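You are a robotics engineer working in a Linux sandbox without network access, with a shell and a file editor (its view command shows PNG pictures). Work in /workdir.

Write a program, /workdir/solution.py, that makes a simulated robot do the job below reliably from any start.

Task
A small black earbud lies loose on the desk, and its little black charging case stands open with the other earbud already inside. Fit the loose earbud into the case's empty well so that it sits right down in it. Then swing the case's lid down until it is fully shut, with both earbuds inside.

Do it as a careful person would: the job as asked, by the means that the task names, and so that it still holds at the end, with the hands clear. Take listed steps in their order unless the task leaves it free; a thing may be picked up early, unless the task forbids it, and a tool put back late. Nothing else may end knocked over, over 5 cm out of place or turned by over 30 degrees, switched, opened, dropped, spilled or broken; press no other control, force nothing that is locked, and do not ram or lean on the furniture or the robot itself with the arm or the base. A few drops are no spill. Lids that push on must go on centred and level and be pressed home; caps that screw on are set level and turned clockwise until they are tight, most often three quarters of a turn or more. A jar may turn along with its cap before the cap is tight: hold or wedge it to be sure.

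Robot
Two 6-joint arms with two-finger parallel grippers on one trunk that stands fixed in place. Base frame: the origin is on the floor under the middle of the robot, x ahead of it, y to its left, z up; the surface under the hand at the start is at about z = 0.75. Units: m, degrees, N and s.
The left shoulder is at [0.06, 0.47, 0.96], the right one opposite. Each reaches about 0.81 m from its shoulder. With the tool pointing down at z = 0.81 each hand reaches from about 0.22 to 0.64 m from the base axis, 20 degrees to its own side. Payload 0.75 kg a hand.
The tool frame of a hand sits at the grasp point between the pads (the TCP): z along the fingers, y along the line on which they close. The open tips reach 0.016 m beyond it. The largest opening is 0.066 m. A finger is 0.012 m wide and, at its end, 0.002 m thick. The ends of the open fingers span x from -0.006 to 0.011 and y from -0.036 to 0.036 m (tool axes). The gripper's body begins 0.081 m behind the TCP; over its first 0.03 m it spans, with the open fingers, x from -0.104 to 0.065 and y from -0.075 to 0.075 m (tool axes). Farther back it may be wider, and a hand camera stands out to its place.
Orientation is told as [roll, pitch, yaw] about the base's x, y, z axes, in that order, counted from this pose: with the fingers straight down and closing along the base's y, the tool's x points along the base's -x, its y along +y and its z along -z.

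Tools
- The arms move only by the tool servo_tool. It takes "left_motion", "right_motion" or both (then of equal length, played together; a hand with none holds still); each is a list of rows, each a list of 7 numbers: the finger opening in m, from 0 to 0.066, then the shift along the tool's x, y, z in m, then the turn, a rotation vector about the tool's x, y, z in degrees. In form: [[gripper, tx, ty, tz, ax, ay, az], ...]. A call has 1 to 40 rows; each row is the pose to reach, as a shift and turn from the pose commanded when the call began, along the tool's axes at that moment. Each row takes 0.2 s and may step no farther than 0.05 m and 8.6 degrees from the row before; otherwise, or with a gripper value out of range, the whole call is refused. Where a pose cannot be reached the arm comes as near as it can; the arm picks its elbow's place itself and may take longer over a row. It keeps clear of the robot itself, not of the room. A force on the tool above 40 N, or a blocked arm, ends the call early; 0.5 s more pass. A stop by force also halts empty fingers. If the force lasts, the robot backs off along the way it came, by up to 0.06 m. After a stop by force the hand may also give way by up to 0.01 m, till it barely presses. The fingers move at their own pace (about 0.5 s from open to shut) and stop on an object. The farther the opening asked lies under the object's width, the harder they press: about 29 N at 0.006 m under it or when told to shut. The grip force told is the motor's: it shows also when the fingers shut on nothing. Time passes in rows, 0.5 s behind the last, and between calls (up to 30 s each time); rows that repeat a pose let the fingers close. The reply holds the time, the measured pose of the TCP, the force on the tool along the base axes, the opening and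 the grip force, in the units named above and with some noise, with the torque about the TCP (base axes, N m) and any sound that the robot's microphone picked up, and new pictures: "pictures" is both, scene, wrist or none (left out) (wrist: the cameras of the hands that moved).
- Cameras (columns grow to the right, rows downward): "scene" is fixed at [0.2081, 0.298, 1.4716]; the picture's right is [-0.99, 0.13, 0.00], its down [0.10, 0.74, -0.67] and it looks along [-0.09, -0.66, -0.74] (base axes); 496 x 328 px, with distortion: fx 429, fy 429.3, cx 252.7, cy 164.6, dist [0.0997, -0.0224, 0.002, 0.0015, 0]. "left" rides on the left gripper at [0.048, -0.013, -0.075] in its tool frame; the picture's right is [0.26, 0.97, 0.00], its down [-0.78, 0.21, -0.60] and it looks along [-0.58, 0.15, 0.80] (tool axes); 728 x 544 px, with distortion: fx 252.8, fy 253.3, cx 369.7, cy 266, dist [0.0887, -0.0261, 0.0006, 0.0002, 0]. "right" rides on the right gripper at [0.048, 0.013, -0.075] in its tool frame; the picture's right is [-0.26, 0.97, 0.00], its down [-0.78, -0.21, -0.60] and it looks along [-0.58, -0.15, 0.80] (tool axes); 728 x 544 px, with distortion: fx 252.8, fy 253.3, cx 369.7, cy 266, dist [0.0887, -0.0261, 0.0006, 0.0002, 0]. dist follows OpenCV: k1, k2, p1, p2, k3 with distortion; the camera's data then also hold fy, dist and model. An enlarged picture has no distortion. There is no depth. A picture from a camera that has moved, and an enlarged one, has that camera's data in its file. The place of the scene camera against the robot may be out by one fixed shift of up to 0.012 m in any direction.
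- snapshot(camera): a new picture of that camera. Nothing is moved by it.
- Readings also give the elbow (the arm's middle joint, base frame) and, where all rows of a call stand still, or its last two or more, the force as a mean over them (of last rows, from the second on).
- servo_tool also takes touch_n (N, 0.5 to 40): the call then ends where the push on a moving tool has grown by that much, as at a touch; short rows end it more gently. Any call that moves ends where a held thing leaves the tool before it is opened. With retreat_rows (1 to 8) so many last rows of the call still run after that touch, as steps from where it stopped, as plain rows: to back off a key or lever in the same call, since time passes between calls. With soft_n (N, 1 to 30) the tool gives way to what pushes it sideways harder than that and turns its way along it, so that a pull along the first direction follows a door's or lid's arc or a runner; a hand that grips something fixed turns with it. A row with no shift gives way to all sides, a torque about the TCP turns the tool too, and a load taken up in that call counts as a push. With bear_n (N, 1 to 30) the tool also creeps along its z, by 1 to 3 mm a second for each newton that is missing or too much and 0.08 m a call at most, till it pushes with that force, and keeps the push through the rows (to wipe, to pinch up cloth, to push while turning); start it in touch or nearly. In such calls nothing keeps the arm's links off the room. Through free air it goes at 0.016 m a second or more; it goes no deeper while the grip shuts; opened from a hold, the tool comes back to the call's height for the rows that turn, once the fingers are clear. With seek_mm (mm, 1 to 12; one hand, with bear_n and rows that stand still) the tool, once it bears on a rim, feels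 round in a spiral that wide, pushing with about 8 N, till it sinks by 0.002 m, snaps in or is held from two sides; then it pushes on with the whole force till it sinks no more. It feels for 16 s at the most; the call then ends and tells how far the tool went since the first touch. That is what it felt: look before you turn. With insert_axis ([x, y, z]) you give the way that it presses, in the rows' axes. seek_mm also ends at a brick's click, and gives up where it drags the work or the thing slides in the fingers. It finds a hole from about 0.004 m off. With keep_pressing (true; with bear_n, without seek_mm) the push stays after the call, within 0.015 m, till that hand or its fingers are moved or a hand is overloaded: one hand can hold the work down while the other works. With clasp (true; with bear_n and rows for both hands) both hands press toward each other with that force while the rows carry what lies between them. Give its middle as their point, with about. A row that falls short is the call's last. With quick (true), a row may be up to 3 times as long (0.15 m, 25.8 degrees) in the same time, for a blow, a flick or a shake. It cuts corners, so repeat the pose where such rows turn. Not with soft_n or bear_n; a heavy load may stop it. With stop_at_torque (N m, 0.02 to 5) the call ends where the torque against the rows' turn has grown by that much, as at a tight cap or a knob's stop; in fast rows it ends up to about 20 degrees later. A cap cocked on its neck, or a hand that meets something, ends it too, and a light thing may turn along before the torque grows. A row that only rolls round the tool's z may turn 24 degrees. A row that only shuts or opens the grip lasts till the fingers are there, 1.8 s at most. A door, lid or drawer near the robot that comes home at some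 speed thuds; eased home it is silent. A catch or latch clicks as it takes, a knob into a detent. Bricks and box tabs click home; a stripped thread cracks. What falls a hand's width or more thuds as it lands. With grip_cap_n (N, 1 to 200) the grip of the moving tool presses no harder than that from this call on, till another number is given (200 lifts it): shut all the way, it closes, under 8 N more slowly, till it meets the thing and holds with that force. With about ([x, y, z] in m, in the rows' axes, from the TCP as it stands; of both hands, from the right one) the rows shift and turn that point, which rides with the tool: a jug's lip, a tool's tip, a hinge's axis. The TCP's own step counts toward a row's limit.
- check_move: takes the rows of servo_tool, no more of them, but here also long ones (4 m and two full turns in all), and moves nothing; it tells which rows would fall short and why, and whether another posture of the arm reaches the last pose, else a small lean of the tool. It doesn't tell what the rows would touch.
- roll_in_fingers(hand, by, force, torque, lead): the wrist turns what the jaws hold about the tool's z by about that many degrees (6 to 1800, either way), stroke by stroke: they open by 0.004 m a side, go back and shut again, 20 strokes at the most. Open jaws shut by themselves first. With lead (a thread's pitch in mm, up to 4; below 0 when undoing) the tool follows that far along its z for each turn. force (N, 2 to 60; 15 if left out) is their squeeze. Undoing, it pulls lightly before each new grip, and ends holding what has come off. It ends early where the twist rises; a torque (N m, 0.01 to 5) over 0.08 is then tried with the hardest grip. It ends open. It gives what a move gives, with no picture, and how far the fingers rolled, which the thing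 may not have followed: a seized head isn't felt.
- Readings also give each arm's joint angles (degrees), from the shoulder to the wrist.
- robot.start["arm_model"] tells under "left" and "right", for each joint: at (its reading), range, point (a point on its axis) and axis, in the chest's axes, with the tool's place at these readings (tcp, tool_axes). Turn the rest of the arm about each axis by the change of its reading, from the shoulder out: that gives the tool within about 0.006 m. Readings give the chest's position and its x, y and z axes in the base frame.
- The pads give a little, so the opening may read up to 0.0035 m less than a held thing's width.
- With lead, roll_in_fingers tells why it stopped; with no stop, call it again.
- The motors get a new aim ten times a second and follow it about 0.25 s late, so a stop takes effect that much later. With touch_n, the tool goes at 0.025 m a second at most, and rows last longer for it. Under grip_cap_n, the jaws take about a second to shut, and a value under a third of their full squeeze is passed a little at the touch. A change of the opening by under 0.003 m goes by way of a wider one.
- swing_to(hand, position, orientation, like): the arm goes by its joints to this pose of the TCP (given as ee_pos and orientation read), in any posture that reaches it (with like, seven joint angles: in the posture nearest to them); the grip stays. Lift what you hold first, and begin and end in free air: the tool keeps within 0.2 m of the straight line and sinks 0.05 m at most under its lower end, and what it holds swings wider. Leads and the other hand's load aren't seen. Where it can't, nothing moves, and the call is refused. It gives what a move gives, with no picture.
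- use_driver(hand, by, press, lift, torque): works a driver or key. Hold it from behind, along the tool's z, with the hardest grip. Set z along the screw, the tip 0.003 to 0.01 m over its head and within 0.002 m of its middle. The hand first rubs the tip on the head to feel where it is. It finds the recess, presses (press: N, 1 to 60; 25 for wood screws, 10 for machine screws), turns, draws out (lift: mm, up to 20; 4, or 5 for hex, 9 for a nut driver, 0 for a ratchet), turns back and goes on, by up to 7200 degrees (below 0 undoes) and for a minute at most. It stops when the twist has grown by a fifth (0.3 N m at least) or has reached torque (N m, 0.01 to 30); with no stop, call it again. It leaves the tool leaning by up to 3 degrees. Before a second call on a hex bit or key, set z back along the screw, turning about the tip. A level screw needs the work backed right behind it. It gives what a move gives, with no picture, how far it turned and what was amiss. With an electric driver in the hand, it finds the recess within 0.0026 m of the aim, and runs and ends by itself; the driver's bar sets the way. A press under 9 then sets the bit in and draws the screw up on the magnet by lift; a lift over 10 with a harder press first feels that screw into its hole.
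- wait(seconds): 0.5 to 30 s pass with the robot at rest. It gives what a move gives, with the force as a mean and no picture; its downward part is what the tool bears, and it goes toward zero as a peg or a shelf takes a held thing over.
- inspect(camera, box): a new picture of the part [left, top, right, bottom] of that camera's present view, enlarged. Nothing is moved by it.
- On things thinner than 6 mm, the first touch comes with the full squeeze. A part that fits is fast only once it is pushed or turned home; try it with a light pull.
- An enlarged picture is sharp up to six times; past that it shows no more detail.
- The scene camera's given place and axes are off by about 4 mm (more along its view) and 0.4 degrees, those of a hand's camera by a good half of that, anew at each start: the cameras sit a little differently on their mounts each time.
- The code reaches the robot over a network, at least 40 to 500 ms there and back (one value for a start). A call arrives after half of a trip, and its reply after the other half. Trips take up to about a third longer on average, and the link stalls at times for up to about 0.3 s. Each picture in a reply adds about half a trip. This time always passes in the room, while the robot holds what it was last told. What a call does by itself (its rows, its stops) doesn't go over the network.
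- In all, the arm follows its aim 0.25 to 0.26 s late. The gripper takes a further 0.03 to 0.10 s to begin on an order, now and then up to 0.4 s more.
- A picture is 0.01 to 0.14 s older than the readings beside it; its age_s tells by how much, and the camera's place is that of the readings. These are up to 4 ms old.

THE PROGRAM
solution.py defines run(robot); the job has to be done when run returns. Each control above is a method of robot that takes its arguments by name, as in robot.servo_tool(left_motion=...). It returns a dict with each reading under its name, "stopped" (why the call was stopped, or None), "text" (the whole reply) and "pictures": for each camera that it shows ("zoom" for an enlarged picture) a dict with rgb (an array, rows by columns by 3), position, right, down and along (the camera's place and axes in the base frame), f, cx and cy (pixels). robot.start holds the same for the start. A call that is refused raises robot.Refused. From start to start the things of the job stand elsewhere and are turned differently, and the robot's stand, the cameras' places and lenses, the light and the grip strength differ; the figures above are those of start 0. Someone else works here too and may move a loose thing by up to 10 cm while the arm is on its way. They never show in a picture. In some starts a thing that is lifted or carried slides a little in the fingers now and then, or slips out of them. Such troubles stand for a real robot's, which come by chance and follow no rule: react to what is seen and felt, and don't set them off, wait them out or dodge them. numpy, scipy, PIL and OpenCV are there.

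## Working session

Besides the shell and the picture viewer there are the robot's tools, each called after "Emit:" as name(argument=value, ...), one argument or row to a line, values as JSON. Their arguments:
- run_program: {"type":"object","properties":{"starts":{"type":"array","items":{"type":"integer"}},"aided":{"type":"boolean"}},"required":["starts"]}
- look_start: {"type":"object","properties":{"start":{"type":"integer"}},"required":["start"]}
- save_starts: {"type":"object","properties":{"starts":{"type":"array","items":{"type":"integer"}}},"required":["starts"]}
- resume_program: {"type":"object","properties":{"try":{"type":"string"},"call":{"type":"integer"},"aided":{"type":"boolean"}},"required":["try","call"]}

Start 0 reads:
t: 0.0
left_ee_pos: [0.3542, -0.002, 0.9755]
left_orientation: [0.7, 0.5, -0.2]
left_wrist_force: [-2.7, 3.9, -1.9]
left_wrist_torque: [-0.1, -0.04, -0.03]
left_opening: 0.066
left_gripper_force: 0.0
left_joint angles: [58.0, 49.2, 0.0, 28.5, 0.1, 103.2, 57.9]
left_elbow: [0.2007, 0.244, 1.1114]
right_ee_pos: [0.3236, -0.3607, 1.0613]
right_orientation: [0.0, 0.4, 0.1]
right_wrist_force: [0.8, 0.2, 0.5]
right_wrist_torque: [-0.07, 0.0, -0.05]
right_opening: 0.0659
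right_gripper_force: 0.1
right_joint angles: [22.4, -13.7, 0.0, 104.6, 0.2, 89.5, 22.2]
right_elbow: [0.0474, -0.4745, 1.2655]
chest position: [0.0001, -0.0001, 0.96]
chest axes: [[1.0, 0.0, 0.0], [0.0, 1.0, 0.0], [0.0, 0.0, 1.0]]
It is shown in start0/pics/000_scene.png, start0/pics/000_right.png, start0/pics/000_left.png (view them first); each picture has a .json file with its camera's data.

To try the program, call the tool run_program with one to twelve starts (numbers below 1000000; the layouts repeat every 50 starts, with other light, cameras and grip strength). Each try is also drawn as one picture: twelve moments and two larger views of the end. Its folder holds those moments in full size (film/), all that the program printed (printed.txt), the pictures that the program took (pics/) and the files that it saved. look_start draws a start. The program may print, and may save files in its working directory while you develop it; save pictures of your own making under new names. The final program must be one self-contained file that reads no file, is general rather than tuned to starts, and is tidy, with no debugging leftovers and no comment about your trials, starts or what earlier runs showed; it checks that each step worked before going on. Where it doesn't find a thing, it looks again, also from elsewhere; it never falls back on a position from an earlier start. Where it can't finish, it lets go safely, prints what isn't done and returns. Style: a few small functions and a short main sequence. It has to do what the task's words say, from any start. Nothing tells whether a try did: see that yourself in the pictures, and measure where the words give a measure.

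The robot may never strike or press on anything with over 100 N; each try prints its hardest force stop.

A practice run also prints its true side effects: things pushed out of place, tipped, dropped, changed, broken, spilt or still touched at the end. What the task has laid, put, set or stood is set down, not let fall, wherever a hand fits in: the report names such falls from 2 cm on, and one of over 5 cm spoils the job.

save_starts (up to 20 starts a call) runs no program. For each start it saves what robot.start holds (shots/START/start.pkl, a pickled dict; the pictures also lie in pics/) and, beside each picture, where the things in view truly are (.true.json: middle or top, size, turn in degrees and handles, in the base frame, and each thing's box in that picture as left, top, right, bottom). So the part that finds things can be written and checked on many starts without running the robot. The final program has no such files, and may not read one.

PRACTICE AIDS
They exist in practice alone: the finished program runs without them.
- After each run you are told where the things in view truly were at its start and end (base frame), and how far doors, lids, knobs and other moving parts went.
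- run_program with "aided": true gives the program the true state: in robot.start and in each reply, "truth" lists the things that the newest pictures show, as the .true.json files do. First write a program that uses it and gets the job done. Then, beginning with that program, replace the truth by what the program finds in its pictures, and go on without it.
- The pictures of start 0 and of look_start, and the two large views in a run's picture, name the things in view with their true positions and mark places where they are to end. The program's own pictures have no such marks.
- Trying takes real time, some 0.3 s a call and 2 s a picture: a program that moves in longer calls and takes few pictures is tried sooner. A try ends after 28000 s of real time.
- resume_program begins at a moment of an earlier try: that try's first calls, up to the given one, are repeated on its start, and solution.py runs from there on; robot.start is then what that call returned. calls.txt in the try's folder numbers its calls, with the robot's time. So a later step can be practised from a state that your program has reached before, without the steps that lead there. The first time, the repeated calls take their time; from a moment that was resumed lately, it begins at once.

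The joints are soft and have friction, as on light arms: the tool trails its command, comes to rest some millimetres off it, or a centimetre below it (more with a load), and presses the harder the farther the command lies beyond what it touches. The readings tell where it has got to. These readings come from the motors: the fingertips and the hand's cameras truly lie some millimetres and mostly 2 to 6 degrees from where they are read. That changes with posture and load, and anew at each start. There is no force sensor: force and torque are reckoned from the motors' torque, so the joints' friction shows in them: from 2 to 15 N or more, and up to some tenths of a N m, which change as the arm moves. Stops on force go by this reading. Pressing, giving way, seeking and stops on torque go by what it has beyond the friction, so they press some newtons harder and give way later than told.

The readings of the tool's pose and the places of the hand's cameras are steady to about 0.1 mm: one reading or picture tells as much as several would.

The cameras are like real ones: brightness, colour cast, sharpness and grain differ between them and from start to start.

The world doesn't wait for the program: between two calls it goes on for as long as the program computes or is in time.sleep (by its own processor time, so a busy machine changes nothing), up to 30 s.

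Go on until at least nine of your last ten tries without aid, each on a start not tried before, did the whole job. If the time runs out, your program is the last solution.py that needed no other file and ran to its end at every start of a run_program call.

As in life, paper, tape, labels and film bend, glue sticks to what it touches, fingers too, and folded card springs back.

```bash
cd /workdir; ls -laR . | head -50; cat start0/pics/*.json; nproc; free -g; python3 -c "import cv2, scipy, numpy; print(cv2.__version__, scipy.__version__, numpy.__version__)"; pip list 2>/dev/null
```

```text
.:
total 16
drwxr-xr-x  4 agent agent 4096 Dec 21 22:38 .
drwxr-xr-x 22 root  root  4096 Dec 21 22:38 ..
drwxr-xr-x  2 agent agent 4096 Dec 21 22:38 pics
drwxr-xr-x  3 agent agent 4096 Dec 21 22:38 start0

./pics:
total 8
drwxr-xr-x 2 agent agent 4096 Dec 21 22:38 .
drwxr-xr-x 4 agent agent 4096 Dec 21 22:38 ..

./start0:
total 12
drwxr-xr-x 3 agent agent 4096 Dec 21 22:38 .
drwxr-xr-x 4 agent agent 4096 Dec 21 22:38 ..
drwxr-xr-x 2 agent agent 4096 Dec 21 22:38 pics

./start0/pics:
total 1436
drwxr-xr-x 2 agent agent   4096 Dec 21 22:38 .
drwxr-xr-x 3 agent agent   4096 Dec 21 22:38 ..
-rw-r--r-- 1 agent agent    276 Jan  1  1970 000_left.json
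-rw-r--r-- 1 agent agent 558966 Jan  1  1970 000_left.png
-rw-r--r-- 1 agent agent    279 Jan  1  1970 000_right.json
-rw-r--r-- 1 agent agent 606444 Jan  1  1970 000_right.png
-rw-r--r-- 1 agent agent    274 Jan  1  1970 000_scene.json
-rw-r--r-- 1 agent agent 278019 Jan  1  1970 000_scene.png
{"position": [0.308, -0.0153, 1.0508], "right": [-0.2539, 0.9671, 0.0113], "down": [0.7798, 0.1978, 0.5939], "along": [0.5722, 0.1597, -0.8044], "f": 252.8, "cx": 369.7, "cy": 266.0, "fy": 253.3, "dist": [0.0887, -0.0261, 0.0006, 0.0002, 0], "model": "radial", "age_s": 0.038}{"position": [0.2771, -0.3485, 1.1361], "right": [0.2538, 0.9673, -0.0018], "down": [0.7792, -0.2033, 0.5929], "along": [0.5732, -0.1519, -0.8053], "f": 252.8, "cx": 369.7, "cy": 266.0, "fy": 253.3, "dist": [0.0887, -0.0261, 0.0006, 0.0002, 0], "model": "radial", "age_s": 0.035}{"position": [0.2081, 0.298, 1.4716], "right": [-0.9909, 0.1344, 0.0], "down": [0.0999, 0.7368, -0.6687], "along": [-0.0898, -0.6626, -0.7436], "f": 429.0, "cx": 252.7, "cy": 164.6, "fy": 429.3, "dist": [0.0997, -0.0224, 0.002, 0.0015, 0], "model": "radial", "age_s": 0.034}2
               total        used        free      shared  buff/cache   available
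Mem:               3           0           3           0           0           3
Swap:              0           0           0
4.12.0 1.16.1 2.3.5
```

View /workdir/start0/pics/000_scene.png

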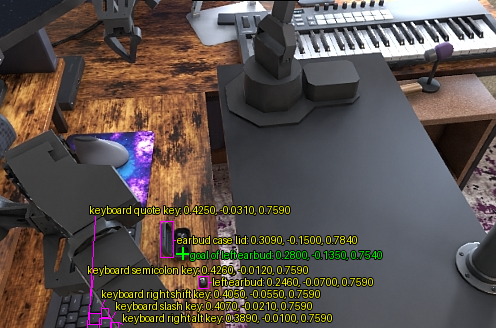

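View /workdir/start0/pics/000_right.png

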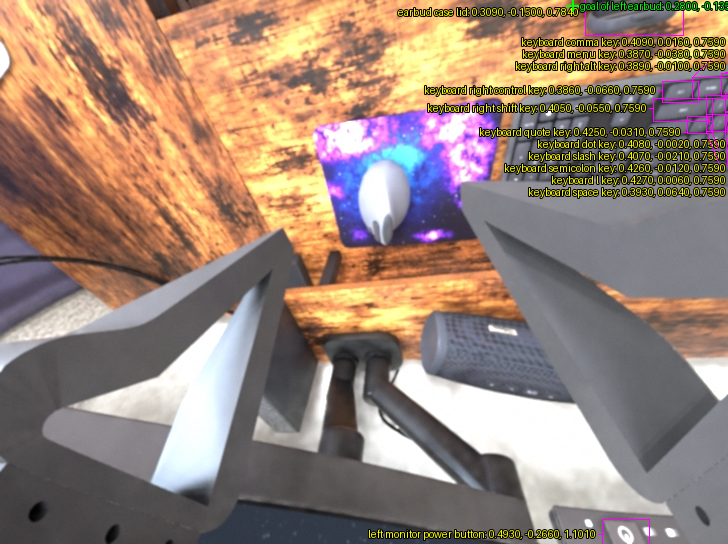

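View /workdir/start0/pics/000_left.png

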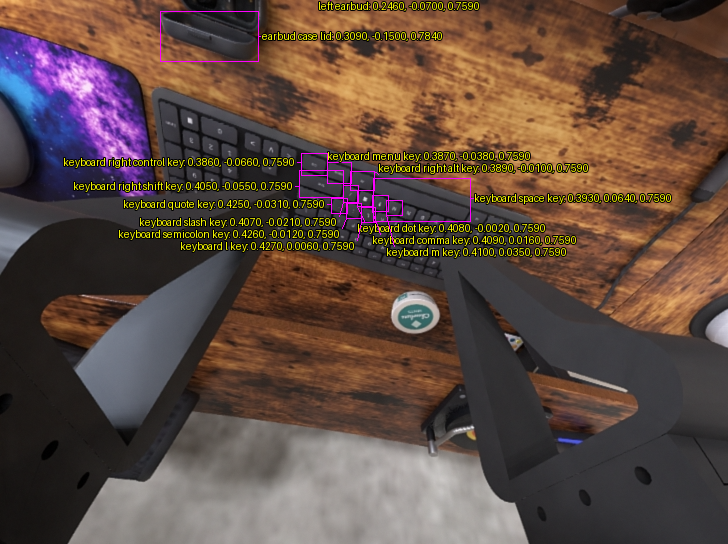

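Emit:
save_starts(
  starts=[0,1,2,3,4,5,6,7,8,9,10,11,12,13,14,15,16,17,18,19],
)

```text
shots/0: start.pkl, pics/000_scene.true.json, pics/000_right.true.json, pics/000_left.true.json
shots/1: start.pkl, pics/000_scene.true.json, pics/000_right.true.json, pics/000_left.true.json
shots/2: start.pkl, pics/000_scene.true.json, pics/000_right.true.json, pics/000_left.true.json
shots/3: start.pkl, pics/000_scene.true.json, pics/000_right.true.json, pics/000_left.true.json
shots/4: start.pkl, pics/000_scene.true.json, pics/000_right.true.json, pics/000_left.true.json
shots/5: start.pkl, pics/000_scene.true.json, pics/000_right.true.json, pics/000_left.true.json
shots/6: start.pkl, pics/000_scene.true.json, pics/000_right.true.json, pics/000_left.true.json
shots/7: start.pkl, pics/000_scene.true.json, pics/000_right.true.json, pics/000_left.true.json
shots/8: start.pkl, pics/000_scene.true.json, pics/000_right.true.json, pics/000_left.true.json
shots/9: start.pkl, pics/000_scene.true.json, pics/000_right.true.json, pics/000_left.true.json
shots/10: start.pkl, pics/000_scene.true.json, pics/000_right.true.json, pics/000_left.true.json
shots/11: start.pkl, pics/000_scene.true.json, pics/000_right.true.json, pics/000_left.true.json
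shots/12: start.pkl, pics/000_scene.true.json, pics/000_right.true.json, pics/000_left.true.json
shots/13: start.pkl, pics/000_scene.true.json, pics/000_right.true.json, pics/000_left.true.json
shots/14: start.pkl, pics/000_scene.true.json, pics/000_right.true.json, pics/000_left.true.json
shots/15: start.pkl, pics/000_scene.true.json, pics/000_right.true.json, pics/000_left.true.json
shots/16: start.pkl, pics/000_scene.true.json, pics/000_right.true.json, pics/000_left.true.json
shots/17: start.pkl, pics/000_scene.true.json, pics/000_right.true.json, pics/000_left.true.json
shots/18: start.pkl, pics/000_scene.true.json, pics/000_right.true.json, pics/000_left.true.json
shots/19: start.pkl, pics/000_scene.true.json, pics/000_right.true.json, pics/000_left.true.json
```

Emit:
look_start(
  start=1,
)

```text
t: 0.0
left_ee_pos: [0.3503, 0.0515, 0.9901]
left_orientation: [0.8, 0.5, -0.1]
left_wrist_force: [-1.0, 0.3, -0.5]
left_wrist_torque: [0.02, 0.01, 0.02]
left_opening: 0.066
left_gripper_force: 0.1
left_joint angles: [55.3, 32.9, 0.0, 55.2, 0.0, 92.9, 55.1]
left_elbow: [0.1809, 0.2956, 1.1821]
right_ee_pos: [0.3475, -0.2866, 1.0578]
right_orientation: [-0.3, 0.4, 0.1]
right_wrist_force: [-0.4, 0.0, -0.1]
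right_wrist_torque: [0.0, -0.03, 0.01]
right_opening: 0.0662
right_gripper_force: 0.0
right_joint angles: [32.5, -3.1, 0.0, 94.2, -0.1, 89.5, 32.4]
right_elbow: [0.098, -0.4446, 1.2637]
chest position: [-0.0, 0.0, 0.96]
chest axes: [[1.0, 0.0, 0.0], [0.0, 1.0, 0.0], [0.0, 0.0, 1.0]]
pictures: runs/002_start1/pics/000_scene.png, runs/002_start1/pics/000_right.png, runs/002_start1/pics/000_left.png
```

```bash
cd /workdir; ls -R shots/0; python3 -c "
import json,pickle
for c in ['scene','left','right']:
    d=json.load(open(f'shots/0/pics/000_{c}.true.json'))
    print(c, json.dumps(d)[:2500])
s=pickle.load(open('shots/0/start.pkl','rb'))
for k,v in s.items():
    if k!='pictures': print(k, v)
print({k:(v if k!='rgb' else v.shape) for k,v in s['pictures']['scene'].items()})
"
```

```text
shots/0:
pics
start.pkl

shots/0/pics:
000_left.json
000_left.png
000_left.true.json
000_right.json
000_right.png
000_right.true.json
000_scene.json
000_scene.png
000_scene.true.json
scene {"time_s": 0.0, "things": [{"name": "left earbud", "centre": [0.246, -0.07, 0.759], "size": [0.016, 0.018, 0.018], "yaw": 6.0, "tilt": 0, "foot_top_z": [0.75, 0.768], "box": [198, 276, 208, 288]}, {"name": "left earbud well", "top": [0.28, -0.135, 0.754], "size": [0.019, 0.021], "yaw": -88.0}, {"name": "earbud case lid", "centre": [0.309, -0.15, 0.784], "handles": [[0.309, -0.15, 0.802]], "moves": "turns", "axis": [0.0, 1.0, 0.0], "pivot": [0.297, -0.15, 0.769], "now": 105.0, "shut_open": [0.0, 105.0], "box": [160, 221, 173, 257]}, {"name": "left monitor power button", "centre": [0.493, -0.266, 1.101], "moves": "slides", "axis": [1.0, -0.1, 0.01], "now": -0.0, "shut_open": [0.0, 0.002]}, {"name": "keyboard right alt key", "centre": [0.389, -0.01, 0.759], "moves": "slides", "axis": [0.0, 0.0, -1.0], "now":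 -0.0, "shut_open": [0.0, 0.002], "box": [110, 322, 118, 331]}, {"name": "keyboard menu key", "centre": [0.387, -0.038, 0.759], "moves": "slides", "axis": [0.0, 0.0, -1.0], "now": -0.0, "shut_open": [0.0, 0.002]}, {"name": "keyboard dot key", "centre": [0.408, -0.002, 0.759], "moves": "slides", "axis": [0.0, 0.0, -1.0], "now": -0.0, "shut_open": [0.0, 0.002]}, {"name": "keyboard slash key", "centre": [0.407, -0.021, 0.759], "moves": "slides", "axis": [0.0, 0.0, -1.0], "now": -0.0, "shut_open": [0.0, 0.002], "box": [99, 318, 111, 328]}, {"name": "keyboard comma key", "centre": [0.409, 0.016, 0.759], "moves": "slides", "axis": [0.0, 0.0, -1.0], "now": -0.0, "shut_open": [0.0, 0.002]}, {"name": "keyboard right control key", "centre": [0.386, -0.066, 0.759], "moves": "slides", "axis": [0.0, 0.0, -1.0], "now": -0.0, "shut_open": [0.0, 0.002]}, {"name": "keyboard m key", "centre": [0.41, 0.035, 0.759], "moves": "slides", "axis": [0.0, 0.0, -1.0], "now": -0.0, "shut_open": [0.0, 0.002]}, {"name": "keyboard right shift key", "centre": [0.405, -0.055, 0.759], "moves": "slides", "axis": [0.0, 0.0, -1.0], "now": -0.0, "shut_open": [0.0, 0.002], "box": [101, 308, 108, 317]}, {"name": "keyboard semicolon key", "centre": [0.426, -0.012, 0.759], "moves": "slides", "axis": [0.0, 0.0, -1.0], "now": -0.0, "shut_open": [0.0, 0.002], "box": [87, 324, 99, 332]}, {"name": "keyboard l key", "centre": [0.427, 0.006, 0.759], "moves": "slides", "axis": [0.0, 0.0, -1.0], "now": -0.0, "shut_open": [0.0, 0.002]}, {"name": "keyboard quote key", "centre": [0.425, -0.031, 0.759], "moves": "slides", "axis": [0.0, 0.0, -1.0], "now": -0.0, "shut_open": [0.0, 0.002], "box": [89, 313, 101, 32
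left {"time_s": 0.0, "things": [{"name": "left earbud", "centre": [0.246, -0.07, 0.759], "size": [0.016, 0.018, 0.018], "yaw": 6.0, "tilt": 0, "foot_top_z": [0.75, 0.768], "box": [318, -31, 343, -7]}, {"name": "left earbud well", "top": [0.28, -0.135, 0.754], "size": [0.019, 0.021], "yaw": -88.0}, {"name": "earbud case lid", "centre": [0.309, -0.15, 0.784], "handles": [[0.309, -0.15, 0.802]], "moves": "turns", "axis": [0.0, 1.0, 0.0], "pivot": [0.297, -0.15, 0.769], "now": 105.0, "shut_open": [0.0, 105.0], "box": [160, 11, 258, 61]}, {"name": "left monitor power button", "centre": [0.493, -0.266, 1.101], "moves": "slides", "axis": [1.0, -0.1, 0.01], "now": -0.0, "shut_open": [0.0, 0.002]}, {"name": "keyboard right alt key", "centre": [0.389, -0.01, 0.759], "moves": "slides", "axis": [0.0, 0.0, -1.0], "now": -0.0, "shut_open": [0.0, 0.002], "box": [350, 171, 374, 190]}, {"name": "keyboard menu key", "centre": [0.387, -0.038, 0.759], "moves": "slides", "axis": [0.0, 0.0, -1.0], "now": -0.0, "shut_open": [0.0, 0.002], "box": [327, 162, 351, 183]}, {"name": "keyboard dot key", "centre": [0.408, -0.002, 0.759], "moves": "slides", "axis": [0.0, 0.0, -1.0], "now": -0.0, "shut_open": [0.0, 0.002], "box": [357, 190, 373, 206]}, {"name": "keyboard slash key", "centre": [0.407, -0.021, 0.759], "moves": "slides", "axis": [0.0, 0.0, -1.0], "now": -0.0, "shut_open": [0.0, 0.002], "box": [343, 185, 358, 202]}, {"name": "keyboard comma key", "centre": [0.409, 0.016, 0.759], "moves": "slides", "axis": [0.0, 0.0, -1.0], "now": -0.0, "shut_open": [0.0, 0.002], "box": [372, 195, 388, 211]}, {"name": "keyboard right control key", "centre": [0.386, -0.066, 0.759], "moves": "slides", "axis": [0.0, 0.0, -1.0], "now": -0.0, "shut_open": [0.0, 0.002], "box": [301, 153, 327, 175]}, {"name": "keyboard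 m key", "centre": [0.41, 0.035, 0.759], "moves": "slides", "axis": [0.0, 0.0, -1.0], "now": -0.0, "shut_open": [0.0, 0.002], "box": [386, 200, 402, 215]}, {"name": "keyboard right shift key", "centre": [0.405, -0.055, 0.759], "moves": "slides", "axis": [0.0, 0.0, -1.0], "now": -0.0, "shut_open": [0.0, 0.002], "box": [299, 170, 343, 197]}, {"name": "keyboard semicolon key", "centre": [0.426, -0.012, 0.759], "moves": "slides", "axis": [0.0, 0.0, -1.0], "now": -0.0, "shut_open": [0.0, 0.002], "box": [346, 203, 361, 218]}, {"name": "keyboard l key", "centre": [0.427, 0.006, 0.759], "moves": "slides", "axis": [0.0, 0.0, -1.0], "now": -0.0, "shut_open": [0.0, 0.002], "box": [361, 207, 375, 222]}, 
right {"time_s": 0.0, "things": [{"name": "left earbud", "centre": [0.246, -0.07, 0.759], "size": [0.016, 0.018, 0.018], "yaw": 6.0, "tilt": 0, "foot_top_z": [0.75, 0.768]}, {"name": "left earbud well", "top": [0.28, -0.135, 0.754], "size": [0.019, 0.021], "yaw": -88.0}, {"name": "earbud case lid", "centre": [0.309, -0.15, 0.784], "handles": [[0.309, -0.15, 0.802]], "moves": "turns", "axis": [0.0, 1.0, 0.0], "pivot": [0.297, -0.15, 0.769], "now": 105.0, "shut_open": [0.0, 105.0], "box": [585, -7, 683, 35]}, {"name": "left monitor power button", "centre": [0.493, -0.266, 1.101], "moves": "slides", "axis": [1.0, -0.1, 0.01], "now": -0.0, "shut_open": [0.0, 0.002], "box": [602, 519, 649, 553]}, {"name": "keyboard right alt key", "centre": [0.389, -0.01, 0.759], "moves": "slides", "axis": [0.0, 0.0, -1.0], "now": -0.0, "shut_open": [0.0, 0.002], "box": [721, 73, 757, 96]}, {"name": "keyboard menu key", "centre": [0.387, -0.038, 0.759], "moves": "slides", "axis": [0.0, 0.0, -1.0], "now": -0.0, "shut_open": [0.0, 0.002], "box": [692, 77, 728, 98]}, {"name": "keyboard dot key", "centre": [0.408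, -0.002, 0.759], "moves": "slides", "axis": [0.0, 0.0, -1.0], "now": -0.0, "shut_open": [0.0, 0.002], "box": [725, 93, 751, 112]}, {"name": "keyboard slash key", "centre": [0.407, -0.021, 0.759], "moves": "slides", "axis": [0.0, 0.0, -1.0], "now": -0.0, "shut_open": [0.0, 0.002], "box": [706, 95, 731, 114]}, {"name": "keyboard comma key", "centre": [0.409, 0.016, 0.759], "moves": "slides", "axis": [0.0, 0.0, -1.0], "now": -0.0, "shut_open": [0.0, 0.002], "box": [743, 92, 763, 112]}, {"name": "keyboard right control key", "centre": [0.386, -0.066, 0.759], "moves": "slides", "axis": [0.0, 0.0, -1.0], "now": -0.0, "shut_open": [0.0, 0.002], "box": [662, 81, 698, 102]}, {"name": "keyboard m key", "centre": [0.41, 0.035, 0.759], "moves": "slides", "axis": [0.0, 0.0, -1.0], "now": -0.0, "shut_open": [0.0, 0.002]}, {"name": "keyboard right shift key", "centre": [0.405, -0.055, 0.759], "moves": "slides", "axis": [0.0, 0.0, -1.0], "now": -0.0, "shut_open": [0.0, 0.002], "box": [653, 98, 712, 121]}, {"name": "keyboard semicolon key", "centre": [0.426, -0.012, 0.759], "moves": "slides", "axis": [0.0, 0.0, -1.0], "now": -0.0, "shut_open": [0.0, 0.002], "box": [706, 114, 731, 131]}, {"name": "keyboard l key", "centre": [0.427, 0.006, 0.759], "moves": "slides", "axis": [0.0, 0.0, -1.0], "now": -0.0, "shut_open": [0.0, 0.002], "box": [725, 111, 749, 129]}, {"name": "keyboard quote key", "centr
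stopped None
text t: 0.0
left_ee_pos: [0.3542, -0.002, 0.9755]
left_orientation: [0.7, 0.5, -0.2]
left_wrist_force: [-2.7, 3.9, -1.9]
left_wrist_torque: [-0.1, -0.04, -0.03]
left_opening: 0.066
left_gripper_force: 0.0
left_joint angles: [58.0, 49.2, 0.0, 28.5, 0.1, 103.2, 57.9]
left_elbow: [0.2007, 0.244, 1.1114]
right_ee_pos: [0.3236, -0.3607, 1.0613]
right_orientation: [0.0, 0.4, 0.1]
right_wrist_force: [0.8, 0.2, 0.5]
right_wrist_torque: [-0.07, 0.0, -0.05]
right_opening: 0.0659
right_gripper_force: 0.1
right_joint angles: [22.4, -13.7, 0.0, 104.6, 0.2, 89.5, 22.2]
right_elbow: [0.0474, -0.4745, 1.2655]
chest position: [0.0001, -0.0001, 0.96]
chest axes: [[1.0, 0.0, 0.0], [0.0, 1.0, 0.0], [0.0, 0.0, 1.0]]
t 0.0
left_ee_pos [0.3542, -0.002, 0.9755]
left_orientation [0.7, 0.5, -0.2]
left_wrist_force [-2.7, 3.9, -1.9]
left_wrist_torque [-0.1, -0.04, -0.03]
left_opening 0.066
left_gripper_force 0.0
left_joint angles [58.0, 49.2, 0.0, 28.5, 0.1, 103.2, 57.9]
left_elbow [0.2007, 0.244, 1.1114]
right_ee_pos [0.3236, -0.3607, 1.0613]
right_orientation [0.0, 0.4, 0.1]
right_wrist_force [0.8, 0.2, 0.5]
right_wrist_torque [-0.07, 0.0, -0.05]
right_opening 0.0659
right_gripper_force 0.1
right_joint angles [22.4, -13.7, 0.0, 104.6, 0.2, 89.5, 22.2]
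right_elbow [0.0474, -0.4745, 1.2655]
chest position [0.0001, -0.0001, 0.96]
chest axes [[1.0, 0.0, 0.0], [0.0, 1.0, 0.0], [0.0, 0.0, 1.0]]
arm_model {'left': {'at': [58.05, 49.16, 0.0, 28.49, 0.08, 103.18, 57.85], 'range': [[-175.0, 175.0], [-104.0, 70.0], [0.0, 0.0], [2.0, 178.0], [-175.0, 175.0], [-105.0, 126.0], [-175.0, 175.0]], 'point': [[0.06, 0.47, -0.0481], [0.06, 0.47, 0.0], [0.06, 0.47, 0.0], [0.2007, 0.2444, 0.1511], [0.3041, 0.0786, 0.1939], [0.3558, -0.0043, 0.2153], [0.3549, -0.0031, 0.1105]], 'axis': [[0.0, 0.0, -1.0], [0.8485, 0.5292, 0.0], [0.0, 0.0, 0.0], [0.8485, 0.5292, 0.0], [-0.517, 0.8289, -0.2138], [0.8486, 0.529, -0.0013], [0.0088, -0.0116, 0.9999]], 'slides': [False, False, False, False, False, False, False], 'tcp': [0.3541, -0.002, 0.0155], 'tool_axes': [[-1.0, 0.0028, 0.008], [0.0029, 0.9999, 0.0116], [-0.008, 0.0116, -0.9999]]}, 'right': {'at': [22.36, -13.74, 0.0, 104.6, 0.2, 89.5, 22.22], 'range': [[-175.0, 175.0], [-104.0, 70.0], [0.0, 0.0], [2.0, 178.0], [-175.0, 175.0], [-105.0, 126.0], [-175.0, 175.0]], 'point': [[0.06, -0.47, -0.048], [0.06, -0.47, 0.0], [0.06, -0.47, 0.0], [0.0476, -0.4751, 0.3056], [0.2325, -0.399, 0.3025], [0.325, -0.361, 0.301], [0.3243, -0.3609, 0.1963]], 'axis': [[0.0, 0.0, 1.0], [-0.3805, 0.9248, 0.0], [0.0, 0.0, 0.0], [-0.3805, 0.9248, 0.0], [0.9247, 0.3804, -0.0151], [-0.3804, 0.9248, 0.0035], [-0.0072, 0.0008, -1.0]], 'slides': [False, False, False, False, False, False, False], 'tcp': [0.3237, -0.3608, 0.1013], 'tool_axes': [[-1.0, -0.0016, 0.0064], [-0.0016, 1.0, 0.0008], [-0.0064, 0.0008, -1.0]]}}
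{'position': array([0.2081, 0.298 , 1.4716]), 'right': array([-0.9909,  0.1344,  0.    ]), 'down': array([ 0.0999,  0.7368, -0.6687]), 'along': array([-0.0898, -0.6626, -0.7436]), 'f': 429.0, 'cx': 252.7, 'cy': 164.6, 'fy': 429.3, 'dist': array([ 0.0997, -0.0224,  0.002 ,  0.0015,  0.    ]), 'model': 'radial', 'age_s': 0.034, 'rgb': (328, 496, 3)}
```

Emit:
save_starts(
  starts=[20,21,22,23,24,25,26,27,28,29],
)

```text
shots/20: start.pkl, pics/000_scene.true.json, pics/000_right.true.json, pics/000_left.true.json
shots/21: start.pkl, pics/000_scene.true.json, pics/000_right.true.json, pics/000_left.true.json
shots/22: start.pkl, pics/000_scene.true.json, pics/000_right.true.json, pics/000_left.true.json
shots/23: start.pkl, pics/000_scene.true.json, pics/000_right.true.json, pics/000_left.true.json
shots/24: start.pkl, pics/000_scene.true.json, pics/000_right.true.json, pics/000_left.true.json
shots/25: start.pkl, pics/000_scene.true.json, pics/000_right.true.json, pics/000_left.true.json
shots/26: start.pkl, pics/000_scene.true.json, pics/000_right.true.json, pics/000_left.true.json
shots/27: start.pkl, pics/000_scene.true.json, pics/000_right.true.json, pics/000_left.true.json
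shots/28: start.pkl, pics/000_scene.true.json, pics/000_right.true.json, pics/000_left.true.json
shots/29: start.pkl, pics/000_scene.true.json, pics/000_right.true.json, pics/000_left.true.json
```

Emit:
save_starts(
  starts=[30,31,32,33,34,35,36,37,38,39],
)

```text
shots/30: start.pkl, pics/000_scene.true.json, pics/000_right.true.json, pics/000_left.true.json
shots/31: start.pkl, pics/000_scene.true.json, pics/000_right.true.json, pics/000_left.true.json
shots/32: start.pkl, pics/000_scene.true.json, pics/000_right.true.json, pics/000_left.true.json
shots/33: start.pkl, pics/000_scene.true.json, pics/000_right.true.json, pics/000_left.true.json
shots/34: start.pkl, pics/000_scene.true.json, pics/000_right.true.json, pics/000_left.true.json
shots/35: start.pkl, pics/000_scene.true.json, pics/000_right.true.json, pics/000_left.true.json
shots/36: start.pkl, pics/000_scene.true.json, pics/000_right.true.json, pics/000_left.true.json
shots/37: start.pkl, pics/000_scene.true.json, pics/000_right.true.json, pics/000_left.true.json
shots/38: start.pkl, pics/000_scene.true.json, pics/000_right.true.json, pics/000_left.true.json
shots/39: start.pkl, pics/000_scene.true.json, pics/000_right.true.json, pics/000_left.true.json
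```

```bash
cd /workdir; cat > tools_list.py <<'E'
import json,pickle,glob,os
import numpy as np
for i in sorted(int(x) for x in os.listdir('shots')):
    d={t['name']:t for t in json.load(open(f'shots/{i}/pics/000_scene.true.json'))['things']}
    s=pickle.load(open(f'shots/{i}/start.pkl','rb'))
    e=d.get('left earbud',{});w=d.get('left earbud well',{});l=d.get('earbud case lid',{})
    print(i,e.get('centre'),e.get('yaw'),e.get('tilt'),'|',w.get('top'),w.get('yaw'),'|',l.get('pivot'),l.get('axis'),l.get('now'),'|',s['left_ee_pos'],s['right_ee_pos'],s['pictures']['scene']['position'], [k for k in d if 'keyboard' not in k and 'earbud' not in k])
E
python3 tools_list.py
```

```text
0 [0.246, -0.07, 0.759] 6.0 0 | [0.28, -0.135, 0.754] -88.0 | [0.297, -0.15, 0.769] [0.0, 1.0, 0.0] 105.0 | [0.3542, -0.002, 0.9755] [0.3236, -0.3607, 1.0613] [0.2081 0.298  1.4716] ['left monitor power button']
1 [0.313, 0.082, 0.759] 60.0 0 | [0.28, -0.135, 0.754] -88.0 | [0.297, -0.15, 0.769] [0.0, 1.0, 0.0] 105.0 | [0.3503, 0.0515, 0.9901] [0.3475, -0.2866, 1.0578] [-0.2879 -0.4609  1.3278] ['left monitor power button']
2 [0.251, -0.013, 0.759] 58.0 0 | [0.28, -0.135, 0.754] -88.0 | [0.297, -0.15, 0.769] [0.0, 1.0, 0.0] 105.0 | [0.2892, -0.0123, 0.9383] [0.3177, -0.3108, 0.973] [-0.1838 -0.395   1.4558] ['left monitor power button']
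3 [0.271, -0.142, 0.759] 60.0 0 | [0.28, -0.185, 0.754] -88.0 | [0.297, -0.2, 0.769] [0.0, 1.0, 0.0] 105.0 | [0.3535, 0.0008, 0.9583] [0.3017, -0.4439, 1.0554] [-0.3343 -0.3323  1.3791] []
4 [0.31, -0.016, 0.759] 103.0 0 | [0.28, -0.135, 0.754] -88.0 | [0.297, -0.15, 0.769] [0.0, 1.0, 0.0] 105.0 | [0.2888, -0.0174, 0.9373] [0.2741, -0.3162, 1.0247] [-0.1587 -0.5193  1.3572] []
5 [0.262, 0.078, 0.759] 175.0 0 | [0.28, -0.135, 0.754] -88.0 | [0.297, -0.15, 0.769] [0.0, 1.0, 0.0] 105.0 | [0.2878, 0.0374, 1.0411] [0.3054, -0.2857, 0.9676] [-0.2551 -0.3504  1.4214] ['upper mouse button']
6 [0.224, -0.004, 0.759] -50.0 0 | [0.28, -0.135, 0.754] -88.0 | [0.297, -0.15, 0.769] [0.0, 1.0, 0.0] 105.0 | [0.3543, -0.0051, 0.9805] [0.2737, -0.3168, 1.0579] [-0.2212 -0.2904  1.4991] ['left monitor power button']
7 [0.317, -0.088, 0.759] -28.0 0 | [0.28, -0.135, 0.754] -88.0 | [0.297, -0.15, 0.769] [0.0, 1.0, 0.0] 105.0 | [0.2868, -0.0368, 0.9368] [0.3075, -0.2834, 1.0264] [-0.1873 -0.2649  1.4535] []
8 [0.328, -0.08, 0.759] -92.0 0 | [0.28, -0.135, 0.754] -88.0 | [0.297, -0.15, 0.769] [0.0, 1.0, 0.0] 105.0 | [0.2902, -0.0112, 1.042] [0.3009, -0.3965, 1.0213] [-0.2432 -0.4093  1.4259] ['left monitor power button', 'right monitor', 'upper mouse button', 'upright mouse', 'lower mouse button']
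9 [0.331, -0.069, 0.759] 114.0 0 | [0.28, -0.135, 0.754] -88.0 | [0.297, -0.15, 0.769] [0.0, 1.0, 0.0] 105.0 | [0.2887, -0.0119, 0.9381] [0.3324, -0.317, 1.0638] [-0.3136 -0.3966  1.3485] ['left monitor power button']
10 [0.223, 0.008, 0.759] -117.0 0 | [0.28, -0.135, 0.754] -88.0 | [0.297, -0.15, 0.769] [0.0, 1.0, 0.0] 105.0 | [0.353, 0.0246, 0.9697] [0.3058, -0.2851, 1.0656] [-0.1566 -0.48    1.432 ] ['left monitor power button']
11 [0.255, 0.049, 0.759] -138.0 0 | [0.28, -0.135, 0.754] -88.0 | [0.297, -0.15, 0.769] [0.0, 1.0, 0.0] 105.0 | [0.2895, -0.0029, 0.9382] [0.3234, -0.324, 0.988] [0.4252 0.3786 1.4064] ['left monitor power button']
12 [0.281, -0.005, 0.759] -43.0 0 | [0.28, -0.135, 0.754] -88.0 | [0.297, -0.15, 0.769] [0.0, 1.0, 0.0] 105.0 | [0.2885, -0.0139, 0.9374] [0.2845, -0.3067, 1.0075] [0.4572 0.264  1.4155] []
13 [0.305, 0.083, 0.759] -47.0 0 | [0.28, -0.135, 0.754] -88.0 | [0.297, -0.15, 0.769] [0.0, 1.0, 0.0] 105.0 | [0.3496, 0.0542, 0.9823] [0.341, -0.3265, 1.024] [-0.2158 -0.3023  1.5049] ['left monitor power button']
14 [0.245, -0.051, 0.759] -14.0 0 | [0.28, -0.135, 0.754] -88.0 | [0.297, -0.15, 0.769] [0.0, 1.0, 0.0] 105.0 | [0.2884, -0.0232, 0.9842] [0.2875, -0.3369, 0.9947] [-0.2269 -0.5281  1.3516] []
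15 [0.322, -0.104, 0.759] -1.0 0 | [0.28, -0.135, 0.754] -88.0 | [0.297, -0.15, 0.769] [0.0, 1.0, 0.0] 105.0 | [0.2878, -0.0279, 0.9375] [0.2508, -0.3349, 1.0364] [-0.2357 -0.5409  1.258 ] []
16 [0.228, 0.011, 0.759] -146.0 0 | [0.28, -0.135, 0.754] -88.0 | [0.297, -0.15, 0.769] [0.0, 1.0, 0.0] 105.0 | [0.2888, -0.014, 0.9379] [0.2901, -0.3007, 1.0348] [-0.1272 -0.5225  1.417 ] []
17 [0.24, -0.177, 0.759] -178.0 0 | [0.28, -0.185, 0.754] -88.0 | [0.297, -0.2, 0.769] [0.0, 1.0, 0.0] 105.0 | [0.3537, -0.002, 0.9597] [0.3159, -0.3336, 1.0253] [-0.1611 -0.3419  1.4602] []
18 [0.311, 0.027, 0.759] -85.0 0 | [0.28, -0.135, 0.754] -88.0 | [0.297, -0.15, 0.769] [0.0, 1.0, 0.0] 105.0 | [0.2894, 0.0174, 1.0417] [0.3461, -0.2988, 1.0561] [-0.2759 -0.5005  1.3115] ['left monitor power button', 'speaker louder button', 'right monitor', 'upper mouse button', 'speaker play button']
19 [0.275, 0.063, 0.759] -73.0 0 | [0.28, -0.135, 0.754] -88.0 | [0.297, -0.15, 0.769] [0.0, 1.0, 0.0] 105.0 | [0.3512, 0.0466, 1.0074] [0.3181, -0.271, 0.9868] [-0.011   0.3271  1.4746] []
20 [0.321, -0.113, 0.759] 45.0 0 | [0.28, -0.185, 0.754] -88.0 | [0.297, -0.2, 0.769] [0.0, 1.0, 0.0] 105.0 | [0.2864, -0.0419, 0.9361] [0.2624, -0.326, 0.9851] [-0.196  -0.4584  1.3516] []
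21 [0.26, -0.026, 0.759] -61.0 0 | [0.23, -0.185, 0.754] -88.0 | [0.247, -0.2, 0.769] [0.0, 1.0, 0.0] 105.0 | [0.2843, -0.0518, 0.9378] [0.3053, -0.3348, 1.0563] [-0.3253 -0.2423  1.4672] ['left monitor power button']
22 [0.239, 0.085, 0.759] -1.0 0 | [0.28, -0.135, 0.754] -88.0 | [0.297, -0.15, 0.769] [0.0, 1.0, 0.0] 105.0 | [0.3536, 0.0198, 0.9587] [0.3217, -0.2675, 0.9942] [-0.2252 -0.3483  1.4522] []
23 [0.223, -0.109, 0.759] -112.0 0 | [0.28, -0.135, 0.754] -88.0 | [0.297, -0.15, 0.769] [0.0, 1.0, 0.0] 105.0 | [0.2865, -0.0383, 0.9373] [0.243, -0.3405, 1.0458] [-0.2223 -0.3914  1.4507] []
24 [0.293, 0.026, 0.759] -159.0 0 | [0.28, -0.135, 0.754] -88.0 | [0.297, -0.15, 0.769] [0.0, 1.0, 0.0] 105.0 | [0.3511, 0.0433, 0.9985] [0.3213, -0.2679, 0.9726] [-0.3472 -0.312   1.2761] []
25 [0.206, -0.082, 0.759] 130.0 0 | [0.23, -0.135, 0.754] -88.0 | [0.247, -0.15, 0.769] [0.0, 1.0, 0.0] 105.0 | [0.2855, -0.0454, 0.9376] [0.2309, -0.3496, 1.0326] [ 0.1167 -0.7474  1.2914] []
26 [0.249, -0.051, 0.759] 132.0 0 | [0.28, -0.135, 0.754] -88.0 | [0.297, -0.15, 0.769] [0.0, 1.0, 0.0] 105.0 | [0.2902, 0.0073, 1.0488] [0.2928, -0.2977, 0.9905] [0.0451 0.2652 1.4667] ['upper mouse button', 'upright mouse', 'mouse mat']
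27 [0.285, -0.089, 0.759] -93.0 0 | [0.28, -0.135, 0.754] -88.0 | [0.297, -0.15, 0.769] [0.0, 1.0, 0.0] 105.0 | [0.2879, -0.0265, 0.9377] [0.3203, -0.3129, 0.9799] [-0.0302  0.3785  1.2633] ['left monitor power button']
28 [0.22, 0.05, 0.759] -80.0 0 | [0.28, -0.135, 0.754] -88.0 | [0.297, -0.15, 0.769] [0.0, 1.0, 0.0] 105.0 | [0.2893, -0.0057, 0.9378] [0.3329, -0.3568, 0.9973] [-0.0219  0.373   1.4666] []
29 [0.284, 0.006, 0.759] 126.0 0 | [0.28, -0.135, 0.754] -88.0 | [0.297, -0.15, 0.769] [0.0, 1.0, 0.0] 105.0 | [0.3535, 0.0132, 1.0039] [0.2868, -0.3041, 1.0556] [-0.0607  0.4424  1.2725] ['left monitor power button']
30 [0.264, -0.041, 0.759] -58.0 0 | [0.23, -0.185, 0.754] -88.0 | [0.247, -0.2, 0.769] [0.0, 1.0, 0.0] 105.0 | [0.2852, -0.0491, 0.9368] [0.2256, -0.3529, 1.0652] [-0.1002 -0.509   1.4714] []
31 [0.259, -0.065, 0.759] 67.0 0 | [0.28, -0.135, 0.754] -88.0 | [0.297, -0.15, 0.769] [0.0, 1.0, 0.0] 105.0 | [0.2888, 0.0065, 0.9389] [0.2781, -0.3127, 1.0188] [-0.2977 -0.4562  1.2905] []
32 [0.323, 0.08, 0.759] 71.0 0 | [0.28, -0.135, 0.754] -88.0 | [0.297, -0.15, 0.769] [0.0, 1.0, 0.0] 105.0 | [0.3505, 0.0499, 1.0054] [0.3337, -0.2526, 0.9868] [-0.1071 -0.3436  1.4735] []
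33 [0.263, 0.013, 0.759] 28.0 0 | [0.28, -0.135, 0.754] -88.0 | [0.297, -0.15, 0.769] [0.0, 1.0, 0.0] 105.0 | [0.2887, -0.0121, 0.9374] [0.3054, -0.3309, 1.0089] [-0.1401 -0.5311  1.4099] []
34 [0.254, -0.024, 0.759] 151.0 0 | [0.23, -0.135, 0.754] -88.0 | [0.247, -0.15, 0.769] [0.0, 1.0, 0.0] 105.0 | [0.2872, -0.036, 0.9377] [0.2878, -0.3032, 0.9633] [-0.0327  0.4005  1.3456] []
35 [0.322, -0.092, 0.759] -13.0 0 | [0.28, -0.135, 0.754] -88.0 | [0.297, -0.15, 0.769] [0.0, 1.0, 0.0] 105.0 | [0.288, -0.0278, 0.9378] [0.271, -0.3189, 1.003] [0.0713 0.2176 1.4476] []
36 [0.22, -0.098, 0.759] -106.0 0 | [0.28, -0.135, 0.754] -88.0 | [0.297, -0.15, 0.769] [0.0, 1.0, 0.0] 105.0 | [0.2887, -0.0186, 0.9377] [0.2413, -0.3425, 1.0676] [-0.1488 -0.5288  1.4198] []
37 [0.219, 0.002, 0.759] -90.0 0 | [0.28, -0.135, 0.754] -88.0 | [0.297, -0.15, 0.769] [0.0, 1.0, 0.0] 105.0 | [0.2889, -0.01, 0.938] [0.2978, -0.3439, 1.0168] [-0.2585 -0.332   1.4838] []
38 [0.297, -0.024, 0.759] 128.0 0 | [0.28, -0.135, 0.754] -88.0 | [0.297, -0.15, 0.769] [0.0, 1.0, 0.0] 105.0 | [0.2901, 0.0123, 1.0389] [0.2708, -0.319, 1.0578] [-0.3468 -0.3735  1.311 ] ['left monitor power button', 'right monitor', 'left monitor']
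39 [0.282, -0.012, 0.759] 35.0 0 | [0.28, -0.135, 0.754] -88.0 | [0.297, -0.15, 0.769] [0.0, 1.0, 0.0] 105.0 | [0.2892, -0.0021, 0.9383] [0.2612, -0.3267, 1.0207] [-0.0295  0.4262  1.2878] []
```

```bash
cd /workdir; python3 -c "
from PIL import Image
W=Image.new('RGB',(496*4,328*3))
for k,i in enumerate([0,1,2,3,8,11,12,17,19,21,25,27]):
    W.paste(Image.open(f'shots/{i}/pics/000_scene.png'),((k%4)*496,(k//4)*328))
W.save('pics/scenes.png')
"
```

```text
(no output)
```

View /workdir/pics/scenes.png

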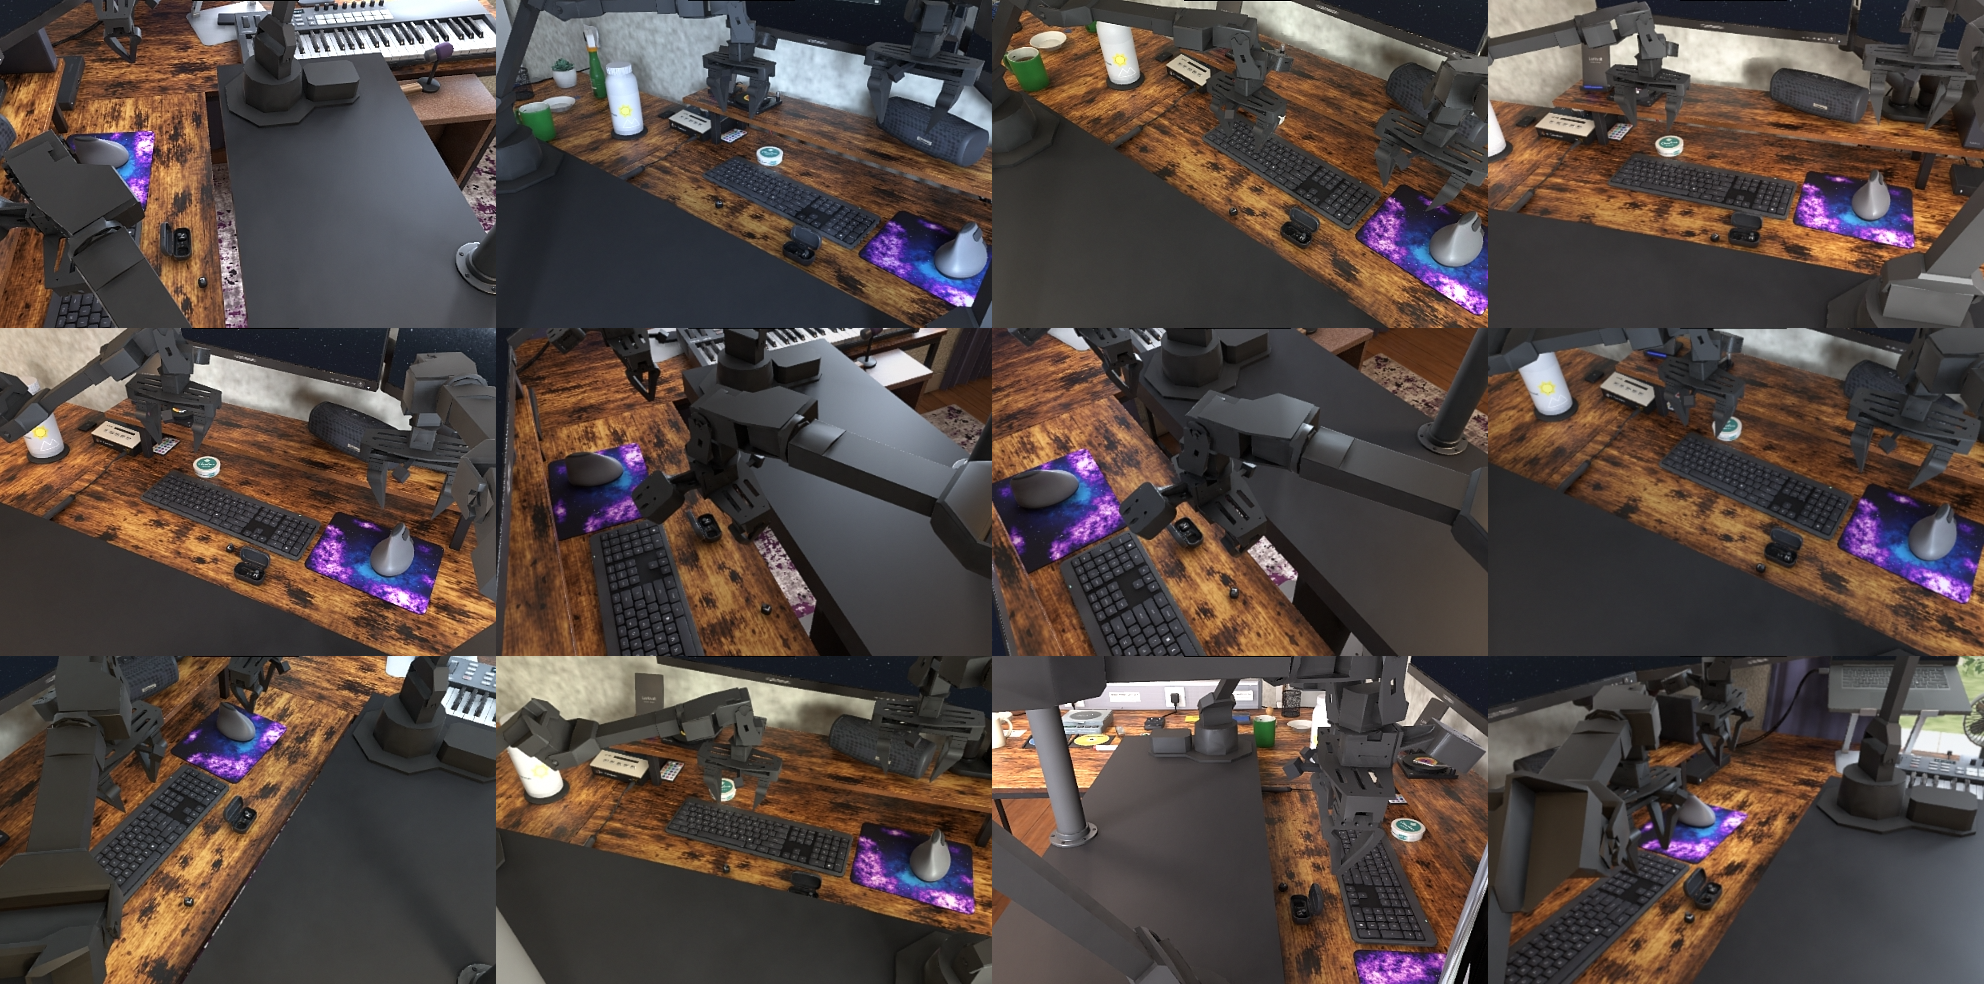

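```bash
mkdir -p /workdir/dev; cd /workdir; cat > dev/base0.py <<'E'
import numpy as np, cv2, pickle, os, time
from scipy.spatial.transform import Rotation as Rot
R0 = np.diag([-1.0, 1.0, -1.0])
def rot_of(rpy): return Rot.from_euler('xyz', rpy, degrees=True).as_matrix() @ R0
def rz(d): return Rot.from_euler('z', d, degrees=True).as_matrix()
class Arm:
    def __init__(s, robot, side):
        s.robot, s.side = robot, side
        s.last = robot.start
        s.p = np.array(robot.start[side+'_ee_pos']); s.R = rot_of(robot.start[side+'_orientation']); s.g = 0.066
    def pos(s): return np.array(s.last[s.side+'_ee_pos'])
    def rot(s): return rot_of(s.last[s.side+'_orientation'])
    def go(s, p=None, R=None, g=None, step=0.04, astep=8.0, hold=0, **kw):
        p = s.p if p is None else np.array(p, float); R = s.R if R is None else R; g = s.g if g is None else g
        t = s.R.T @ (p - s.p); rv = Rot.from_matrix(s.R.T @ R).as_rotvec(degrees=True)
        n = max(1, int(np.ceil(max(np.linalg.norm(t)/step, np.linalg.norm(rv)/astep))))
        rows = [[g, *(t*k/n), *(rv*k/n)] for k in range(1, n+1)]
        rows += [rows[-1]]*hold
        s.last = s.robot.servo_tool(**{s.side+'_motion': [[float(x) for x in r] for r in rows]}, **kw)
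        s.p, s.R, s.g = p, R, g
        return s.last
    def show(s, tag=''):
        l = s.last; h = s.side
        print(tag, 't', l['t'], 'cmd', s.p.round(4), 'read', l[h+'_ee_pos'], l[h+'_orientation'], 'F', l[h+'_wrist_force'], 'open', l[h+'_opening'], l[h+'_gripper_force'], 'stop', l['stopped'])
def truth(r): return {t['name']: t for t in r['truth']} if isinstance(r['truth'], list) else r['truth']
def project(pic, P):
    d = np.asarray(P, float) - pic['position']
    z = d @ pic['along']; x = d @ pic['right']/z; y = d @ pic['down']/z
    if 'dist' in pic and pic['dist'] is not None:
        k1,k2,p1,p2,k3 = pic['dist']; r2 = x*x+y*y; k = 1+k1*r2+k2*r2*r2+k3*r2**3
        x, y = x*k+2*p1*x*y+p2*(r2+2*x*x), y*k+p1*(r2+2*y*y)+2*p2*x*y
    return np.stack([pic['f']*x+pic['cx'], pic.get('fy', pic['f'])*y+pic['cy']], -1)
E
cat > dev/e1.py <<'E'
def run(robot):
    print(os.getcwd(), os.listdir('.'), os.path.exists('/workdir/dev'))
    print(type(robot.start['truth']), dir(robot))
    T = truth(robot.start)
    print({k:v for k,v in T.items() if 'keyb' not in k})
    bud = np.array(T['left earbud']['centre']); well = np.array(T['left earbud well']['top'])
    L = Arm(robot,'left'); A = Arm(robot,'right')
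    L.go([0.3,0.25,1.0]); L.show()
    def zoom(P, half):
        pic = robot.snapshot(camera='right')['pictures']['right']
        u,v = project(pic,P)
        r = robot.inspect(camera='right', box=[int(u-half*4/3),int(v-half),int(u+half*4/3),int(v+half)])
        z = r['pictures']['zoom']; print({k:(v if k!='rgb' else v.shape) for k,v in z.items()})
    A.go([0.28,-0.15,0.92], R0); A.show()
    print(A.last['text'])
    A.go([0.28,-0.15,0.83], R0); A.show()
    zoom([0.28,-0.15,0.765], 80)
    A.go([0.26,-0.15,0.81], R0); A.show()
    zoom([0.28,-0.15,0.765], 90)
    for yaw in [0,-60,60,120]:
        A.go(bud+[0,0,0.08]); A.go(bud+[0,0,0.08], rz(yaw)@R0); A.go(bud+[0,0,0.04]); A.show()
        zoom(bud, 45)
E
cat dev/base0.py dev/e1.py > solution.py
```

```text
(no output)
```

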